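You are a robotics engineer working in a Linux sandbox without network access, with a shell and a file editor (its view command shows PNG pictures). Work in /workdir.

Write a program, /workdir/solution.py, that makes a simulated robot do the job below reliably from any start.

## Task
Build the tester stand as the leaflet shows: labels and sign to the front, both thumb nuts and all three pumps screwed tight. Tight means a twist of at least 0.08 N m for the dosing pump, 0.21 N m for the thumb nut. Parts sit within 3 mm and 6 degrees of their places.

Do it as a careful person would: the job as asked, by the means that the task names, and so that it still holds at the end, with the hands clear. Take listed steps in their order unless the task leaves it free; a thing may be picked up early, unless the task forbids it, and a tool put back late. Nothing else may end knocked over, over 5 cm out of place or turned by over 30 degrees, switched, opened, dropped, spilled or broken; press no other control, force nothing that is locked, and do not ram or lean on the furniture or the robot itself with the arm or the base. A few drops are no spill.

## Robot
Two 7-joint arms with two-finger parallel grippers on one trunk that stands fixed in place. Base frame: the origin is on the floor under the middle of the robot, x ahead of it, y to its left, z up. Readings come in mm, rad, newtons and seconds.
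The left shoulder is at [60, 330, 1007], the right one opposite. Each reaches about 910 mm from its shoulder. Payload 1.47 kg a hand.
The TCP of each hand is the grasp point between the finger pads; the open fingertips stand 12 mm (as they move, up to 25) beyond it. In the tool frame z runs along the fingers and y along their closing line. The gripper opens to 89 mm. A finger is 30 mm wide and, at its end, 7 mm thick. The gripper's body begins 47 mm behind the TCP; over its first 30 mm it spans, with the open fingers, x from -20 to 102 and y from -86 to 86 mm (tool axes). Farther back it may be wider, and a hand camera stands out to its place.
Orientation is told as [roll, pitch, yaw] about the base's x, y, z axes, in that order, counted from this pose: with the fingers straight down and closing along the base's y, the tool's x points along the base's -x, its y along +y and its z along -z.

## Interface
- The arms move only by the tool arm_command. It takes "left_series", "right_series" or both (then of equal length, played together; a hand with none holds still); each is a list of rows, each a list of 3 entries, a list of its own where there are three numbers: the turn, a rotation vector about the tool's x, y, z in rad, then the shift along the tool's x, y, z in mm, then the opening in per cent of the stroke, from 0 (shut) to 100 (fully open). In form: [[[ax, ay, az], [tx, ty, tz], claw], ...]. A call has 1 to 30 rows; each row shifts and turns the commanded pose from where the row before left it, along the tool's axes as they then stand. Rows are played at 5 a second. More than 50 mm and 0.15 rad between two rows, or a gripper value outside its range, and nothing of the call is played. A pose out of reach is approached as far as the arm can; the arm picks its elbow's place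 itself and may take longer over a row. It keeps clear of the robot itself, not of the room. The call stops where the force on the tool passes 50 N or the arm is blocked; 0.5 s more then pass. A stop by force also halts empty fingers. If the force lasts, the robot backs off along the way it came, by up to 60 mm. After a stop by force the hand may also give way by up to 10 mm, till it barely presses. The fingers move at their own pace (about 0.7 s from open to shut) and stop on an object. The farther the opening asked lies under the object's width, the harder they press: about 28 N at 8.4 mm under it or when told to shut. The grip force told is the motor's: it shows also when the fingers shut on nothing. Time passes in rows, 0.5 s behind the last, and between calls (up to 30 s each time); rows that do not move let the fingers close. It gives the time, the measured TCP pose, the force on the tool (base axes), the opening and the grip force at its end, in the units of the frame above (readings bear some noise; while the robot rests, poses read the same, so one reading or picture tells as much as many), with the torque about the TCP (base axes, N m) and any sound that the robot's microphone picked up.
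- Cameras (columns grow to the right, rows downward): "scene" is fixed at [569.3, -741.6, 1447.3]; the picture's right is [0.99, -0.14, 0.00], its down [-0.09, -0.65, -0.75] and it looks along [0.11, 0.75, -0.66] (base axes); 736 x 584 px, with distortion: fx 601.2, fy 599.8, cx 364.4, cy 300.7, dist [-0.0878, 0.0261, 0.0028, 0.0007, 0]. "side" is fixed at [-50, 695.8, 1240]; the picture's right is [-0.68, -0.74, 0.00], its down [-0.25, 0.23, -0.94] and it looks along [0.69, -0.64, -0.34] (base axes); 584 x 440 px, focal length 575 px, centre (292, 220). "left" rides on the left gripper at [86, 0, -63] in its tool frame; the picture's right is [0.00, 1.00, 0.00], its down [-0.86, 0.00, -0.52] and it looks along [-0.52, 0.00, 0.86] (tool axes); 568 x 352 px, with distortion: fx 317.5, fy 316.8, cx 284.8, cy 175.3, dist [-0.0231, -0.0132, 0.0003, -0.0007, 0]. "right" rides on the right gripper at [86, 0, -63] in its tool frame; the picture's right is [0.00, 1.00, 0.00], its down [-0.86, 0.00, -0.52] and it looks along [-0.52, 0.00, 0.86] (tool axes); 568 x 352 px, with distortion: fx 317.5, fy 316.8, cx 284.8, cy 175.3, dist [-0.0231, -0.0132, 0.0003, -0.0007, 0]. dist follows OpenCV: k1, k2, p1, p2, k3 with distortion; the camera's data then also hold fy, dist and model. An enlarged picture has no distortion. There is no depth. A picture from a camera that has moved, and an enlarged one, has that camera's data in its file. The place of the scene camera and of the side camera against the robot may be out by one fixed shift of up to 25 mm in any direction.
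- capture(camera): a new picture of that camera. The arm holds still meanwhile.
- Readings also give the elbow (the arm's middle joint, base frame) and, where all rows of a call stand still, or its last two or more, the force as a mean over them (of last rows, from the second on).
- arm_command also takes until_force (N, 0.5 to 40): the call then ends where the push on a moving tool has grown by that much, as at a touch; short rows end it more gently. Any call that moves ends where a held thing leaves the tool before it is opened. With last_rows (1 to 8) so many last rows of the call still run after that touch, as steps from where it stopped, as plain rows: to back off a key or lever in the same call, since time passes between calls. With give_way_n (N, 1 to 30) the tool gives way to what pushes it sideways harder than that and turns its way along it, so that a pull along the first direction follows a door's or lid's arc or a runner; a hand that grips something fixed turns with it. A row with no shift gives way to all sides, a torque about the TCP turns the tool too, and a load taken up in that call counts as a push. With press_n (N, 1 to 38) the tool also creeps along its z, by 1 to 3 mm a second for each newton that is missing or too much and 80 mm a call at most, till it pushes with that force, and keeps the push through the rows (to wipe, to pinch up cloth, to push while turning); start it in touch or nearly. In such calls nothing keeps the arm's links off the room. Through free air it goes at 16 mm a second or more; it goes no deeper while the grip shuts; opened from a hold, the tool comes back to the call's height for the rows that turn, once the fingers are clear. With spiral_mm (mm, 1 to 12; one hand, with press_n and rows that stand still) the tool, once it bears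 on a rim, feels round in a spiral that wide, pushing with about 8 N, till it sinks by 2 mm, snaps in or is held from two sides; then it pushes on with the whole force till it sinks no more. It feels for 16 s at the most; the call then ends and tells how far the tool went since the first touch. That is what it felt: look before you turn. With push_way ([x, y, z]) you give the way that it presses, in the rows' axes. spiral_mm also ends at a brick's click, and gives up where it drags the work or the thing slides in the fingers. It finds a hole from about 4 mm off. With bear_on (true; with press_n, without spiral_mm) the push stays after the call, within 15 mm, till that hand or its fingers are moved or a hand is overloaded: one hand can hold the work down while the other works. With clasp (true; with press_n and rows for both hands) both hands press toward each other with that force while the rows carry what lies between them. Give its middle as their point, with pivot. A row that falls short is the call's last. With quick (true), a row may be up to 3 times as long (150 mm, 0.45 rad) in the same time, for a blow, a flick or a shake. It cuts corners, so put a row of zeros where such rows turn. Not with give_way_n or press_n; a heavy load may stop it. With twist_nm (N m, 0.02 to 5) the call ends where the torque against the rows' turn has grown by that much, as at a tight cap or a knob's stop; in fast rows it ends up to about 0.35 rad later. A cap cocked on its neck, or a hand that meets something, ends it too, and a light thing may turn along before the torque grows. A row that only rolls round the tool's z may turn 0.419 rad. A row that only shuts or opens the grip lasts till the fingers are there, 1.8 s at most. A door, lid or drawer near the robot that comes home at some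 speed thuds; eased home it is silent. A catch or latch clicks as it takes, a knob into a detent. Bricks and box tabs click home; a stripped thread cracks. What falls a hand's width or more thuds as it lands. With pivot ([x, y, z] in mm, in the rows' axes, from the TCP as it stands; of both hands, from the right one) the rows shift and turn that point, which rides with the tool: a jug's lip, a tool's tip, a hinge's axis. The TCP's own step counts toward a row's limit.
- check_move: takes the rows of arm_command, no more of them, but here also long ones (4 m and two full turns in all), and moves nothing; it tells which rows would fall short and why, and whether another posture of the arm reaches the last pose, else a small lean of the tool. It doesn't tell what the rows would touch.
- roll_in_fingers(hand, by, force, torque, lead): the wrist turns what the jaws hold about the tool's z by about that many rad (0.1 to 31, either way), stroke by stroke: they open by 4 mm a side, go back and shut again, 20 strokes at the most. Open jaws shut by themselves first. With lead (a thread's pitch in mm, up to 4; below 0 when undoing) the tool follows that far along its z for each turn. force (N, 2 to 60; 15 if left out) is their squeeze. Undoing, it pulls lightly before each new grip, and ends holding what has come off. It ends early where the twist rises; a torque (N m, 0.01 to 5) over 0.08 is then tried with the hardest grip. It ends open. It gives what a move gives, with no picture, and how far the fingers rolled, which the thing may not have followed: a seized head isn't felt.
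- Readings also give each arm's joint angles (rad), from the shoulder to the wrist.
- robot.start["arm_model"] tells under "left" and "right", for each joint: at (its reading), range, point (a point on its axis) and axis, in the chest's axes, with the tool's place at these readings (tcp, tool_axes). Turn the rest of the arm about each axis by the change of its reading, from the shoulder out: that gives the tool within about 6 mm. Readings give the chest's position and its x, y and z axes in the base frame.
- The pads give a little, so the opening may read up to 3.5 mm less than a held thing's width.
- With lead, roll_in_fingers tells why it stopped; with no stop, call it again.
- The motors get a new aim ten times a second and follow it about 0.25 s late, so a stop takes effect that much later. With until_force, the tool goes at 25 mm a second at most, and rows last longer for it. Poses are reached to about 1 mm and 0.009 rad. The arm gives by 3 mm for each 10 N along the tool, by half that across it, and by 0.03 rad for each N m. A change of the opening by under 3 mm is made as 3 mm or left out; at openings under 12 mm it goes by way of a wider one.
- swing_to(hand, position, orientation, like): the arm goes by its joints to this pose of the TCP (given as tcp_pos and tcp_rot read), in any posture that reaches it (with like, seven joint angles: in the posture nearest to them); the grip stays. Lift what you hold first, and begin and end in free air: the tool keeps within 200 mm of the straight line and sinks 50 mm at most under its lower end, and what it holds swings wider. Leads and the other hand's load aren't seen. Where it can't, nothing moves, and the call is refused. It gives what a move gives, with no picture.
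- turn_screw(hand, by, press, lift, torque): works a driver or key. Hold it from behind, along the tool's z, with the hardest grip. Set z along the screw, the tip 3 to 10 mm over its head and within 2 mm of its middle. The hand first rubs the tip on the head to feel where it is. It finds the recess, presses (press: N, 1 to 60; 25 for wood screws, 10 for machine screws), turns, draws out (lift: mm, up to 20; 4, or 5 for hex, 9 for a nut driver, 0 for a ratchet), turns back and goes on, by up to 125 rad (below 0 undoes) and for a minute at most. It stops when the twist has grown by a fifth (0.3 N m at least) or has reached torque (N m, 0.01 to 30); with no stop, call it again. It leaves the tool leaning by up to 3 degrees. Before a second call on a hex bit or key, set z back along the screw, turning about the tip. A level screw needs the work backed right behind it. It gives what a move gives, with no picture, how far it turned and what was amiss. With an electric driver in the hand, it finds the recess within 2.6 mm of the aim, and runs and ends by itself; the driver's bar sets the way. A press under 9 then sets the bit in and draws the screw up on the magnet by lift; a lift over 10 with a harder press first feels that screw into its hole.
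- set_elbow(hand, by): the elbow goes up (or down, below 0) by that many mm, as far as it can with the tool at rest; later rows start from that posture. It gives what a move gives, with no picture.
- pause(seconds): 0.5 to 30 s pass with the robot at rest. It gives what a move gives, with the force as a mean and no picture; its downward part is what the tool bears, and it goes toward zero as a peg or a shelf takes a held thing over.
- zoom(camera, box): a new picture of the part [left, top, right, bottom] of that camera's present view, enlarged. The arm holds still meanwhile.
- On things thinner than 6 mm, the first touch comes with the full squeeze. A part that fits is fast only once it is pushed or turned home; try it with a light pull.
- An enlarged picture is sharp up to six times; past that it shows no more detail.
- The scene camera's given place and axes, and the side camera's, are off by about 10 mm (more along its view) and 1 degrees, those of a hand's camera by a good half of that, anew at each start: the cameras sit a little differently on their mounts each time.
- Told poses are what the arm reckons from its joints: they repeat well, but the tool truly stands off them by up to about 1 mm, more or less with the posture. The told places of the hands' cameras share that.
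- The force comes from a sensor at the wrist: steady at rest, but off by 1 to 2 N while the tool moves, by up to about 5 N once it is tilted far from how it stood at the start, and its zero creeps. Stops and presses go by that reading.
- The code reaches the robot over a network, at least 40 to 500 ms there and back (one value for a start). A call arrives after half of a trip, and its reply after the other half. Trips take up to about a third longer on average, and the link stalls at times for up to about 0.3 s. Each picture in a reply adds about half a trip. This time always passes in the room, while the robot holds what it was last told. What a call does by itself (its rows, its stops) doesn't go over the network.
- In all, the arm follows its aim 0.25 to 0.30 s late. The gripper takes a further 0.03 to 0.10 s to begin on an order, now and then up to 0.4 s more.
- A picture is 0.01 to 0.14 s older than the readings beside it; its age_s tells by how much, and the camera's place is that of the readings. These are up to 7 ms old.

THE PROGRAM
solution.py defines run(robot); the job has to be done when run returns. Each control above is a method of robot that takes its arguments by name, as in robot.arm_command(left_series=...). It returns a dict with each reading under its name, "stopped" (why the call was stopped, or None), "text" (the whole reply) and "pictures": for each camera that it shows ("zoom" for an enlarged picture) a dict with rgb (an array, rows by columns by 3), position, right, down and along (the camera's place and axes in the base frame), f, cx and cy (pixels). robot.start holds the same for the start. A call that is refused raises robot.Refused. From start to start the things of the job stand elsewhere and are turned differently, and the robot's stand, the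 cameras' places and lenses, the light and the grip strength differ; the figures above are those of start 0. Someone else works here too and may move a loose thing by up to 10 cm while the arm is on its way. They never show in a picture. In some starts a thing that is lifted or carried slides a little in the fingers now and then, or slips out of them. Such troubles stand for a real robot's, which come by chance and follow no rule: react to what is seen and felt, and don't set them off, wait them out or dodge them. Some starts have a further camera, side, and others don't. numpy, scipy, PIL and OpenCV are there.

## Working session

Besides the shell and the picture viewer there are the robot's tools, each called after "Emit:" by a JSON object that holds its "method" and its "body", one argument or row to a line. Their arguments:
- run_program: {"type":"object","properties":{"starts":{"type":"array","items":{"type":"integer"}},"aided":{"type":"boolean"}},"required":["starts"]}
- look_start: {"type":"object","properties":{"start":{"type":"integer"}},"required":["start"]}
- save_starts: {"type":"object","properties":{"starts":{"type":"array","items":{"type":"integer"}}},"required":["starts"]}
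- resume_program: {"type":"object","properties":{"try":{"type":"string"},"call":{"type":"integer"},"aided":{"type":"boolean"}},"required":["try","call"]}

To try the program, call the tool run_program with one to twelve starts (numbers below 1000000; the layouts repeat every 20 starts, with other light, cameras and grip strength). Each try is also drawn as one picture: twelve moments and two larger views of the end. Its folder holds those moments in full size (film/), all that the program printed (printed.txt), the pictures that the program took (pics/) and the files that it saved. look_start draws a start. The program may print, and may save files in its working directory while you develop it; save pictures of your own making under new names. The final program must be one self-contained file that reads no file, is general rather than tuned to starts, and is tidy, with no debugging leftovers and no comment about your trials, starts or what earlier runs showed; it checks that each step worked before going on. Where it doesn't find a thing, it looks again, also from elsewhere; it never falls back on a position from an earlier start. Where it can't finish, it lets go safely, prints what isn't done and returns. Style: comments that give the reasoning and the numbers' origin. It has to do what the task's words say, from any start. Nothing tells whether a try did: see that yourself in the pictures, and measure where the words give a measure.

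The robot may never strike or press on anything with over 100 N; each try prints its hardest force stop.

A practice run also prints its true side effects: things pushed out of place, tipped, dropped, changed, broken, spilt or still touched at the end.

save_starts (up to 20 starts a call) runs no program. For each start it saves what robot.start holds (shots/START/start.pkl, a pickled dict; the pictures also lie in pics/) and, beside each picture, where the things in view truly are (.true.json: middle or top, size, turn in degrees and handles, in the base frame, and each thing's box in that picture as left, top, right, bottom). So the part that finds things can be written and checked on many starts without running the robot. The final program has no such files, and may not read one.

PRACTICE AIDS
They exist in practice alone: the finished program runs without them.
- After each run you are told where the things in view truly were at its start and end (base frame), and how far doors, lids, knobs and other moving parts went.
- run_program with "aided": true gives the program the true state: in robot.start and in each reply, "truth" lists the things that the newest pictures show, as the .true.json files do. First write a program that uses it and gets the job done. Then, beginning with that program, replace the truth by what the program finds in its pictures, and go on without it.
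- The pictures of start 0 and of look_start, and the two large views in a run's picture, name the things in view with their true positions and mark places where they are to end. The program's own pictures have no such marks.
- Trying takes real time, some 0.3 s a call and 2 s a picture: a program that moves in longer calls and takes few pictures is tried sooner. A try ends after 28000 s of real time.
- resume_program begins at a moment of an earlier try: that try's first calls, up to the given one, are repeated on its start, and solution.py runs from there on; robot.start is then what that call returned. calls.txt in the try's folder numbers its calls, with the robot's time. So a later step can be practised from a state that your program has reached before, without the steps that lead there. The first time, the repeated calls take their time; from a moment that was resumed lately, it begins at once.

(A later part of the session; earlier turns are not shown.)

View /workdir/pics/a.png

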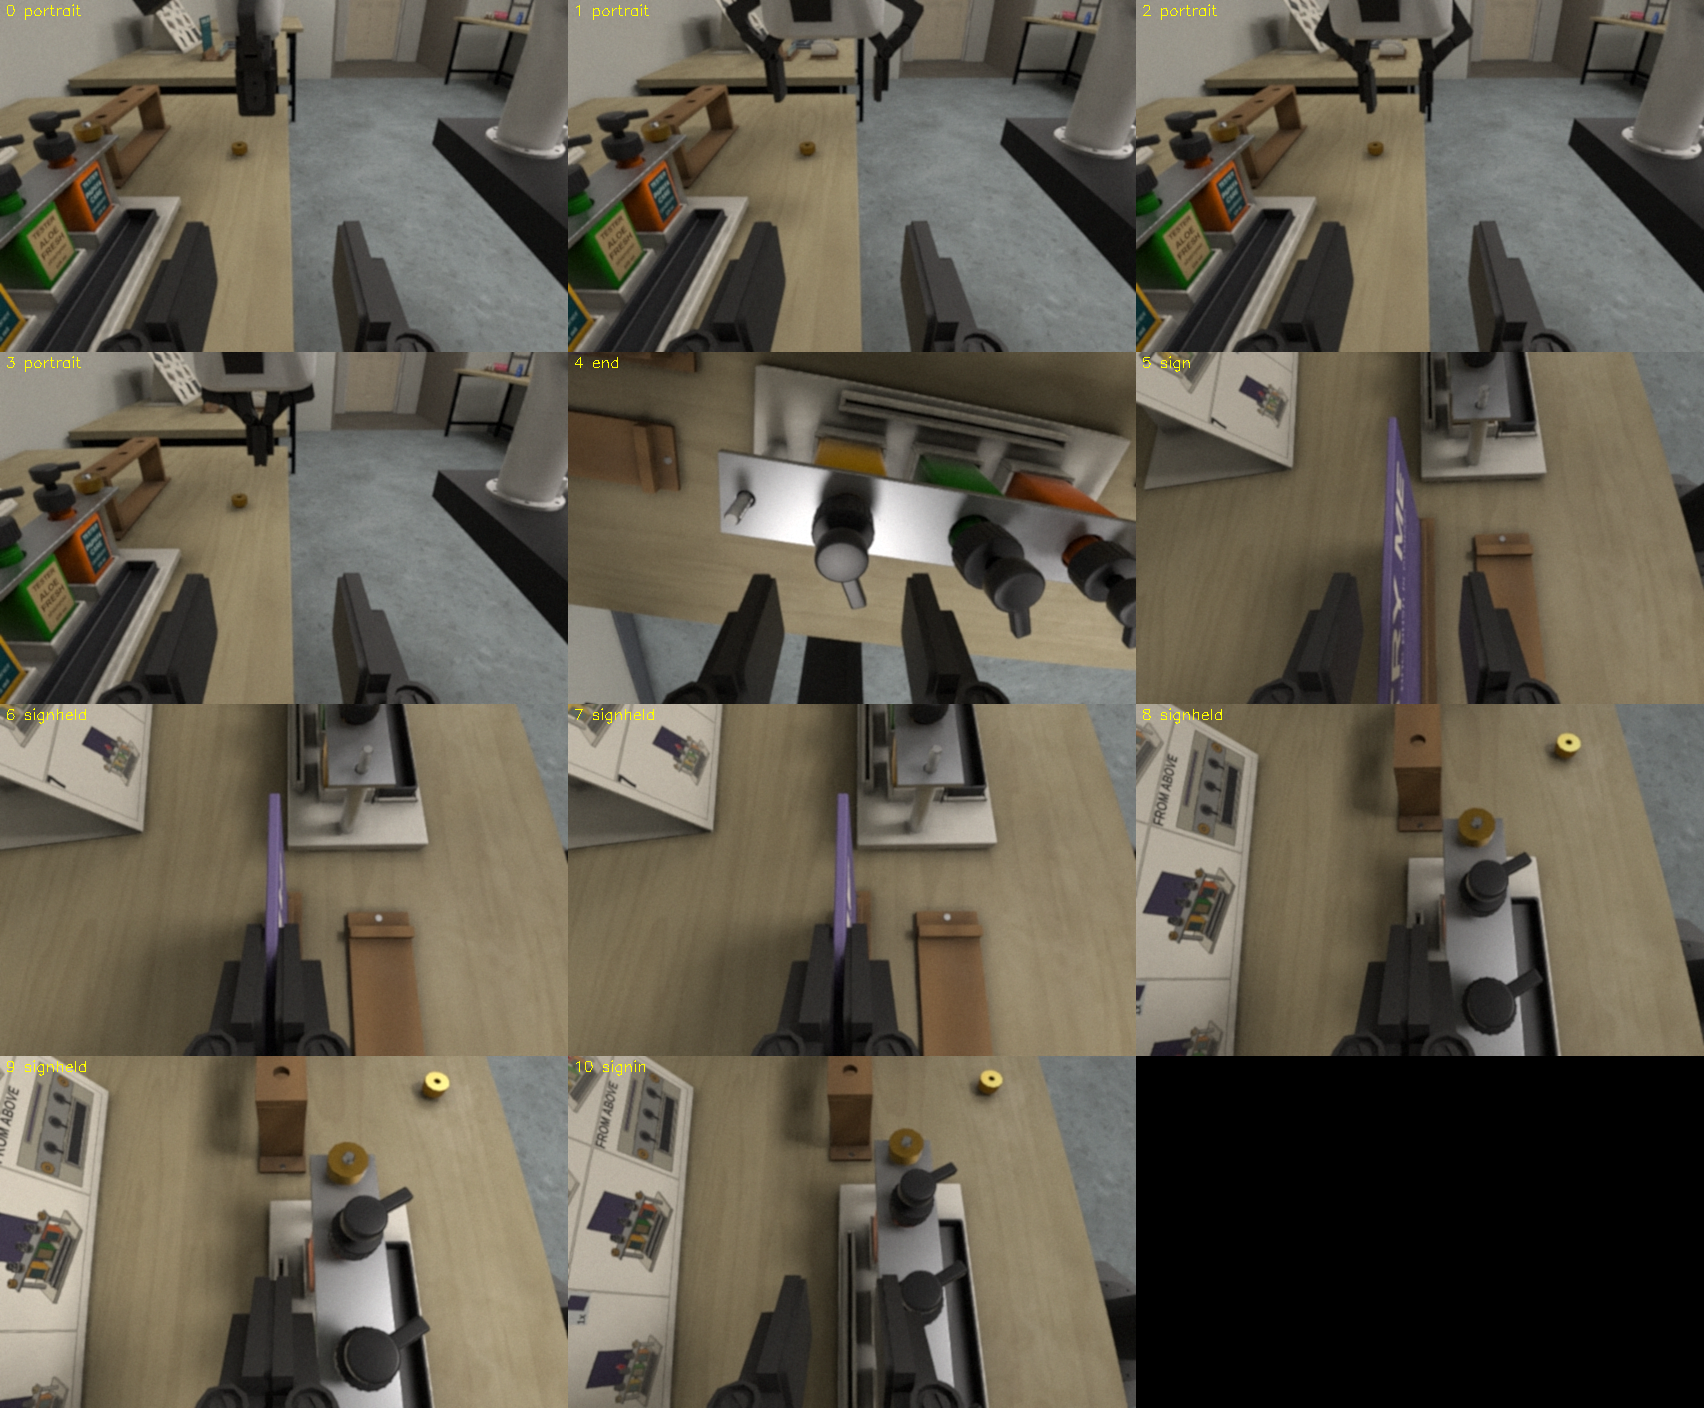

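```bash
cd /workdir && ls && ls src dev && cat src/a_geom.py && cat src/b_vision.py
```

```text
dev
pics
runs
shots
solution.py
src
start0
dev:
common.py
e1.py
e10.py
e11.py
e12.py
e13.py
e14.py
e2.py
e3.py
e4.py
e5.py
e6.py
e7.py
e8.py
e9.py
g1.py
g10.py
g2.py
g3.py
g4.py
g5.py
g6.py
g7.py
g8.py
g9.py
kin.py
lib0.py
lib1.py
mk.sh
models0.py
mont.py
mounts0.pkl
mounts1.pkl
showlog.py
t1.py
util.py
v0.py

src:
a_geom.py
b_vision.py
import math

import cv2
import numpy as np
from scipy.spatial.transform import Rotation

EX, EY, EZ = np.eye(3)
DOWN = np.diag([-1.0, 1.0, -1.0])      # tool axes at roll = pitch = yaw = 0


def vec(*a):
    return np.array(a, float)


def unit(v):
    return v / (np.linalg.norm(v, axis=-1, keepdims=True) + 1e-12)


def turn(rotvec):
    return Rotation.from_rotvec(rotvec).as_matrix()


def turn_of(R):
    return Rotation.from_matrix(R).as_rotvec()


def rz(deg):
    return turn(EZ * math.radians(deg))


def ry(deg):
    return turn(EY * math.radians(deg))


def wrap(deg, period=360.0):
    return (deg + period / 2) % period - period / 2


class Pose:
    """A rigid frame: place p (mm) and axes R (columns)."""

    def __init__(self, p=(0, 0, 0), R=None):
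        self.p = np.array(p, float)
        self.R = np.eye(3) if R is None else np.array(R, float)

    def __matmul__(self, other):
        return Pose(self.R @ other.p + self.p, self.R @ other.R)

    def __call__(self, points):
        return np.asarray(points, float) @ self.R.T + self.p

    def __repr__(self):
        return "(%.1f, %.1f, %.1f; yaw %.1f, tilt %.1f)" % (*self.p, self.yaw, self.tilt)

    @property
    def inv(self):
        return Pose(-self.R.T @ self.p, self.R.T)

    @property
    def yaw(self):
        return math.degrees(math.atan2(-self.R[0, 1], self.R[1, 1]))

    @property
    def tilt(self):
        return math.degrees(math.acos(min(1.0, abs(self.R[2, 2]))))

    def shifted(self, d):
        return Pose(self.p + d, self.R)

    def up(self, h):
        return self.shifted(EZ * h)

    def nudged(self, d):
        """Shifted by d[:3] and turned about its own origin by d[3:], both in the parent's axes."""
        return Pose(self.p + d[:3], turn(d[3:]) @ self.R)


def hand_axes(yaw, lean=0.0):
    """Tool axes for a yaw and a lean about the closing line; a positive lean lowers the camera's side."""
    return rz(yaw) @ ry(-lean) @ DOWN


# --------------------------------------------------------------------------------------------
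# Pictures and solids
# --------------------------------------------------------------------------------------------

class Shot:
    """One picture of a hand camera, with the tool's pose and the opening when it was taken."""

    def __init__(self, picture, hand):
        self.hand, self.width = hand, hand.width
        self.rgb = picture["rgb"].astype(np.float32)
        self.size = vec(self.rgb.shape[1], self.rgb.shape[0])
        self.focal = vec(picture["f"], picture.get("fy", picture["f"]))
        self.centre = vec(picture["cx"], picture["cy"])
        self.dist = np.array(picture.get("dist", np.zeros(5)), float)
        axes = np.array([picture["right"], picture["down"], picture["along"]], float).T
        told = Pose(picture["position"], Rotation.from_matrix(axes).as_matrix())
        self.tool = told @ hand.told_mount.inv

    @property
    def camera(self):
        return self.tool @ self.hand.mount

    def pixels(self, points):
        """Pixels of points given in the camera's frame."""
        k1, k2, p1, p2, k3 = self.dist
        depth = np.maximum(points[..., 2], 1.0)
        x, y = points[..., 0] / depth, points[..., 1] / depth
        r2 = np.minimum(x * x + y * y, 1.5)      # the lens polynomial folds over far outside the picture
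        k = 1 + r2 * (k1 + r2 * (k2 + r2 * k3))
        bent = [x * k + 2 * p1 * x * y + p2 * (r2 + 2 * x * x), y * k + p1 * (r2 + 2 * y * y) + 2 * p2 * x * y]
        return np.stack(bent, -1) * self.focal + self.centre

    def project(self, points):
        return self.pixels(self.camera.inv(points))

    def within(self, uv, margin=2):
        return ((uv >= margin) & (uv <= self.size - 1 - margin)).all(-1)

    def rays(self, uv):
        """Unit directions (base frame) through pixels."""
        uv = np.asarray(uv, float)
        ray = np.concatenate([(uv - self.centre) / self.focal, np.ones(uv.shape[:-1] + (1,))], -1)
        for _ in range(3):
            ray[..., :2] += (uv - self.pixels(ray)) / self.focal
        return unit(ray @ self.camera.R.T)

    def on_level(self, uv, z):
        """Where the rays through pixels meet the height z."""
        ray, eye = self.rays(uv), self.camera.p
        return eye + ray * ((z - eye[2]) / np.minimum(ray[..., 2:], -1e-3))


def sample(image, uv):
    """Bilinear values of an image at an array of pixels of any shape."""
    flat = uv.reshape(-1, 2).astype(np.float32)
    padded = np.zeros((-(-max(len(flat), 1) // 1000) * 1000, 2), np.float32)
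    padded[:len(flat)] = flat
    out = cv2.remap(image, padded.reshape(-1, 1000, 2), None, cv2.INTER_LINEAR, borderMode=cv2.BORDER_REPLICATE)
    return out.reshape((-1,) + image.shape[2:])[:len(flat)].reshape(uv.shape[:-1] + image.shape[2:])


class Box:
    """A block along its model's axes. `own` is 1 where it has the model's colour, 0 for a label."""

    def __init__(self, xs, ys, zs, rounding=0.0, own=1, drawn=True):
        self.lo, self.hi = np.sort(np.array([xs, ys, zs], float), axis=1).T
        self.rounding, self.own, self.drawn = rounding, own, drawn

    def hit(self, eye, rays):
        """Distance along each ray (inf for a miss), and the upward part of the face that it meets."""
        rays = np.where(np.abs(rays) < 1e-9, 1e-9, rays)
        a, b = (self.lo - eye) / rays, (self.hi - eye) / rays
        near = np.minimum(a, b)
        t = near.max(1)
        met = (t < np.maximum(a, b).min(1)) & (t > 0)
        return np.where(met, t, np.inf), (near.argmax(1) == 2) * -np.sign(rays[:, 2])

    def distance(self, points):
        d = np.maximum(self.lo - points, points - self.hi)
        return np.linalg.norm(np.maximum(d, 0), axis=-1) + np.minimum(d.max(-1), 0)

    def edges(self, eye, step):
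        """Points on the sharp edges, their tangents, and where the rounded edges appear from the eye."""
        out, r = [], self.rounding
        for along in range(3):
            i, j = (along + 1) % 3, (along + 2) % 3
            length = self.hi[along] - self.lo[along] - 2 * r - 2
            if length < 1:
                continue
            n = max(1, round(length / step))
            for si in (-1, 1):
                for sj in (-1, 1):
                    p = np.zeros((n, 3))
                    p[:, along] = self.lo[along] + r + 1 + (np.arange(n) + 0.5) / n * length
                    p[:, i], p[:, j] = (self.hi if si > 0 else self.lo)[i], (self.hi if sj > 0 else self.lo)[j]
                    faces = int(si * (eye[i] - p[0, i]) > 0) + int(sj * (eye[j] - p[0, j]) > 0)
                    if faces == 0:
                        continue
                    tangent, corner = np.eye(3)[along], si * np.eye(3)[i] + sj * np.eye(3)[j]
                    way = unit(corner if faces == 2 else np.cross(tangent, eye - p[0]))
                    out.append((p, np.tile(tangent, (n, 1)), p + r * (way * np.sign(way @ corner) - corner)))
        return out


class Rod:
    """A cylinder along its model's z. A hole or a mouth is a very flat one with own = 0."""

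    def __init__(self, x, y, radius, zs, rounding=0.0, own=1, drawn=True):
        self.mid, self.radius, self.zs = vec(x, y, 0), radius, zs
        self.lo, self.hi = vec(x - radius, y - radius, zs[0]), vec(x + radius, y + radius, zs[1])
        self.rounding, self.own, self.drawn = rounding, own, drawn

    def hit(self, eye, rays):
        o, flat = (eye - self.mid)[:2], rays[:, :2]
        a, b = (flat * flat).sum(1) + 1e-12, flat @ o
        square = b * b - a * (o @ o - self.radius ** 2)
        root = np.sqrt(np.maximum(square, 0))
        rise = np.where(np.abs(rays[:, 2]) < 1e-9, 1e-9, rays[:, 2])
        za, zb = (self.zs[0] - eye[2]) / rise, (self.zs[1] - eye[2]) / rise
        side, cap = (-b - root) / a, np.minimum(za, zb)
        t = np.maximum(side, cap)
        met = (square > 0) & (t < np.minimum((root - b) / a, np.maximum(za, zb))) & (t > 0)
        return np.where(met, t, np.inf), (cap > side) * -np.sign(rise)

    def distance(self, points):
        d = np.stack([np.linalg.norm((points - self.mid)[..., :2], axis=-1) - self.radius,
                      np.maximum(self.zs[0] - points[..., 2], points[..., 2] - self.zs[1])], -1)
        return np.linalg.norm(np.maximum(d, 0), axis=-1) + np.minimum(d.max(-1), 0)

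    def edges(self, eye, step):
        out, r = [], self.rounding
        angles = np.linspace(0, 2 * np.pi, max(20, int(2 * np.pi * self.radius / step)), endpoint=False)
        radial = np.stack([np.cos(angles), np.sin(angles), 0 * angles], 1)
        tangent = np.cross(EZ, radial)
        height = self.zs[1] - self.zs[0]
        for z, sign in ((self.zs[1], 1), (self.zs[0], -1))[:2 if height > 1 else 1]:
            p = self.mid + radial * self.radius + EZ * z
            corner = radial + sign * EZ
            both = (((eye - p) * radial).sum(1) > 0) & (sign * (eye[2] - z) > 0)
            way = unit(np.where(both[:, None], corner, np.cross(tangent, eye - p)))
            out.append((p, tangent, p + r * (way * np.sign((way * corner).sum(1))[:, None] - corner)))
        o = (eye - self.mid)[:2]
        if np.linalg.norm(o) > self.radius + 1 and height > 2 * r + 3:
            n = max(2, round(height / step))
            zs = self.zs[0] + r + 1 + (np.arange(n) + 0.5) / n * (height - 2 * r - 2)
            for sign in (-1, 1):
                a = math.atan2(o[1], o[0]) + sign * math.acos(self.radius / np.linalg.norm(o))
                p = self.mid + self.radius * vec(math.cos(a), math.sin(a), 0) + zs[:, None] * EZ
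                out.append((p, np.tile(EZ, (n, 1)), p))
        return out


class Thing:
    """A model (solids, and a tone that is high on its colour) at a pose.

    The pose is in the base frame, or in the tool's frame while `hand` holds the thing. With `creases`
    the edges between its own faces count too: light comes from above, so upper faces are brighter.
    """

    def __init__(self, name, solids, tone=None, pose=None, step=3.0, creases=False, hand=None):
        self.name, self.solids, self.tone, self.pose = name, solids, tone, pose
        self.step, self.creases, self.hand = step, creases, hand
        self.lo = np.min([s.lo for s in solids], 0)
        self.hi = np.max([s.hi for s in solids], 0)

    def place(self, shot=None):
        """The pose in the base frame, now or when the shot was taken."""
        if self.hand is None:
            return self.pose
        return (shot.tool if shot is not None and shot.hand is self.hand else self.hand.pose) @ self.pose

    def hit(self, eye, rays):
        """Distance, upward part and `own` of what rays in the model's frame meet first."""
        t, up, own = np.full(len(rays), np.inf), np.zeros(len(rays)), np.zeros(len(rays))
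        for solid in self.solids:
            ts, ups = solid.hit(eye, rays)
            nearer = ts < t
            t[nearer], up[nearer], own[nearer] = ts[nearer], ups[nearer], solid.own
        return t, up, own

    def distance(self, points):
        local = self.place().inv(points)
        return np.min([s.distance(local) for s in self.solids], 0)


def hidden(shot, points, others):
    """Which points (base frame) lie behind one of the other things in this shot."""
    out = np.zeros(len(points), bool)
    for other in others:
        back = other.place(shot).inv
        eye = back(shot.camera.p)
        way = back(points) - eye
        near = np.isfinite(Box(*zip(other.lo, other.hi)).hit(eye, unit(way))[0]) | \
            ((eye > other.lo) & (eye < other.hi)).all()
        if near.any():
            out[near] |= other.hit(eye, unit(way[near]))[0] < np.linalg.norm(way[near], axis=1) - 1.0
    return out


# --------------------------------------------------------------------------------------------
# Fitting models to the edges in pictures
# --------------------------------------------------------------------------------------------

def brightness(rgb):
    return rgb.mean(-1)


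class Outline:
    """The edges that a thing should show in a shot: model points, and image normals to the duller side."""

    def __init__(self, shot, thing, others, creases=True):
        self.shot, self.thing = shot, thing
        place = thing.place(shot)
        eye = place.inv(shot.camera.p)
        pieces = [e for s in thing.solids if s.drawn for e in s.edges(eye, thing.step)]
        sharp, tangent, points = (np.concatenate(a) for a in zip(*pieces))
        reach = np.linalg.norm(sharp - eye, axis=1)
        across = unit(np.cross(tangent, sharp - eye))
        # Two rays, a hair to either side of each edge, tell whether it shows and which side is which.
        (ta, upa, owna), (tb, upb, ownb) = (thing.hit(eye, unit(sharp + s * 0.15 * across - eye)) for s in (1, -1))
        shows = np.abs(np.minimum(ta, tb) - reach) < 2.0
        side = owna - ownb
        self.crease = side == 0
        if creases and thing.creases:
            higher = np.where(np.isfinite(ta + tb) & (upa > 0), np.clip(np.minimum(tb, 1e6) - np.minimum(ta, 1e6), -9, 9), 0)
            side = np.where(self.crease, np.where(upa != upb, np.sign(upa - upb), np.fix(higher / 4)), side)
        across = across * -np.sign(side)[:, None]
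        uv = shot.project(place(points))
        along = shot.project(place(points + 0.5 * tangent)) - uv
        normal = unit(along[:, ::-1] * vec(1, -1))
        normal *= np.sign(((shot.project(place(points + across)) - uv) * normal).sum(1))[:, None]
        keep = shows & (side != 0) & shot.within(uv, 4) & (shot.camera.inv(place(points))[:, 2] > 25)
        for s in (-1.5, 1.5):
            if keep.any():
                keep[keep] = ~hidden(shot, place(points[keep] + s * across[keep] + unit(eye - points[keep]) * 2), others)
        self.points, self.normal, self.crease = points[keep], normal[keep], self.crease[keep]

    def pixels(self):
        return self.shot.project(self.thing.place(self.shot)(self.points))

    def slopes(self, uv, reach):
        """Offsets (px) along each normal, and how steeply the colour changes there in the expected way."""
        offsets = np.arange(-reach - 2.5, reach + 2.6, 0.5)
        lines = uv[:, None] + offsets[:, None] * self.normal[:, None]
        sideways = (self.normal[:, ::-1] * vec(1, -1))[:, None]
        colour = sum(sample(self.shot.rgb, lines + s * sideways) for s in (-1.2, 0, 1.2)) / 3
        tone = np.where(self.crease[:, None], brightness(colour), self.thing.tone(colour))

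        def slope(a):
            return (a[:, :-4] + a[:, 1:-3] - a[:, 3:-1] - a[:, 4:]) / 3

        return offsets[2:-2], np.linalg.norm(slope(colour), axis=-1) * (slope(tone) > 0)

    def match(self, reach):
        """Find each edge in the picture within `reach` px; strong and near ones are preferred."""
        uv = self.pixels()
        offsets, slope = self.slopes(uv, reach)
        left, mid, right = slope[:, :-2], slope[:, 1:-1], slope[:, 2:]
        peak = (mid >= left) & (mid > right) & (mid > 3.0)        # 3 grey levels a pixel is above the grain
        score = peak * np.minimum(mid, 40) * np.exp(-0.7 * (offsets[1:-1] / reach) ** 2)
        rows, best = np.arange(len(uv)), score.argmax(1)
        a, b, c = left[rows, best], mid[rows, best], right[rows, best]
        shift = offsets[1:-1][best] + 0.25 * (a - c) / np.minimum(a - 2 * b + c, -1e-6)
        self.weight = (score[rows, best] > 0) * np.minimum(b / 12, 1.0)
        self.found = uv + self.normal * np.where(self.weight > 0, shift, 0)[:, None]

    def misfit(self):
        return ((self.pixels() - self.found) * self.normal).sum(1)


def fingers(shot):
    """The jaws as they stood in a shot."""
    return Thing("fingers", finger_solids(shot.width), dark, Pose(), 2.0, hand=shot.hand)


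class Free:
    """A pose that a fit may change: obj.attr, with a standard deviation (mm, degrees) for each freedom."""

    def __init__(self, obj, attr, spread):
        self.obj, self.attr, self.first = obj, attr, getattr(obj, attr)
        self.spread = np.r_[spread[:3], np.radians(spread[3:])]
        self.axes = np.flatnonzero(self.spread)
        self.values = np.zeros(len(self.axes))

    def set(self, values):
        self.values, d = values, np.zeros(6)
        d[self.axes] = values * self.spread[self.axes]
        setattr(self.obj, self.attr, self.first.nudged(d))


def solve(outlines, frees, cuts):
    """Gauss-Newton steps that move the free poses onto matched edges; misfits over `cut` px are ignored."""
    def misfits():
        return np.concatenate([o.misfit() for o in outlines])

    trust = np.concatenate([o.weight for o in outlines])
    for cut in cuts:
        error, columns = misfits(), []
        for free in frees:
            values = free.values
            for probe in np.eye(len(values)) * 0.01:
                free.set(values + probe)
                columns.append((misfits() - error) / 0.01)
            free.set(values)
        jacobian, x = np.array(columns).T, np.concatenate([f.values for f in frees])
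        # Neighbouring edge points err alike, so each counts as if it were good to 1.5 px only.
        weight = trust * np.clip(1 - (error / cut) ** 2, 0, 1) ** 2 / 1.5 ** 2
        x = x - np.linalg.solve(jacobian.T @ (jacobian * weight[:, None]) + np.eye(len(x)),
                                jacobian.T @ (weight * error) + x)
        for free, values in zip(frees, np.split(x, np.cumsum([len(f.axes) for f in frees]))):
            free.set(values)


def outlines_of(pairs, others, creases=True):
    out = []
    for shot, thing in pairs:
        around = [o for o in others if o is not thing] + ([] if thing.name == "fingers" else [fingers(shot)])
        out.append(Outline(shot, thing, around, creases))
    return [o for o in out if len(o.points)]


def fit(pairs, frees, others, reaches):
    """Match and solve in turn for pairs of (shot, thing), with search widths (px) from coarse to fine."""
    outlines = []
    for reach in reaches:
        outlines = outlines_of(pairs, others, creases=reach <= 3)
        if not outlines:
            break
        for outline in outlines:
            outline.match(reach)
        solve(outlines, frees, [1.6 * reach, 0.8 * reach])
    return outlines


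def grid(*spans):
    """All combinations of (half width, step) ranges, as rows."""
    axes = [np.arange(-round(half / step), round(half / step) + 1) * step for half, step in spans]
    return np.stack(np.meshgrid(*axes, indexing="ij"), -1).reshape(-1, len(spans))


def search(shots, thing, poses, shifts, others):
    """Put the thing at the best of all poses x shifts, judged by the edges that it would have there."""
    best, best_pose = -1.0, poses[0]
    slopes = {}
    for shot in shots:
        smooth = cv2.GaussianBlur(shot.rgb, (0, 0), 1.3)
        layers = np.dstack([smooth, thing.tone(smooth)]).astype(np.float32)
        slopes[shot] = np.gradient(layers, axis=1), np.gradient(layers, axis=0)
    for pose in poses:
        thing.pose, total, count = pose, np.zeros(len(shifts)), 10
        for o in outlines_of([(s, thing) for s in shots], others, creases=False):
            pick = slice(None, None, len(o.points) // 150 + 1)
            place, normal = thing.place(o.shot), o.normal[pick]
            uv = o.shot.project(place(o.points[pick]) + (shifts @ (place.R @ pose.R.T).T)[:, None])
            slope = sum(sample(slopes[o.shot][k], uv) * normal[:, k, None] for k in (0, 1))
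            strength = np.minimum(np.linalg.norm(slope[..., :3], axis=-1) / 12, 1) * (slope[..., 3] < 0)
            total, count = total + (strength * o.shot.within(uv)).sum(1), count + len(normal)
        if total.max() / count > best:
            best, best_pose = total.max() / count, pose.shifted(shifts[total.argmax()])
    thing.pose = best_pose
    return best


def agreement(outlines, tolerance=1.3):
    """The share of the expected edge points that were found where the model has them."""
    good = [(o.weight > 0) & (np.abs(o.misfit()) < tolerance) for o in outlines]
    return float(np.concatenate(good).mean()) if sum(map(len, good)) >= 15 else 0.0
```

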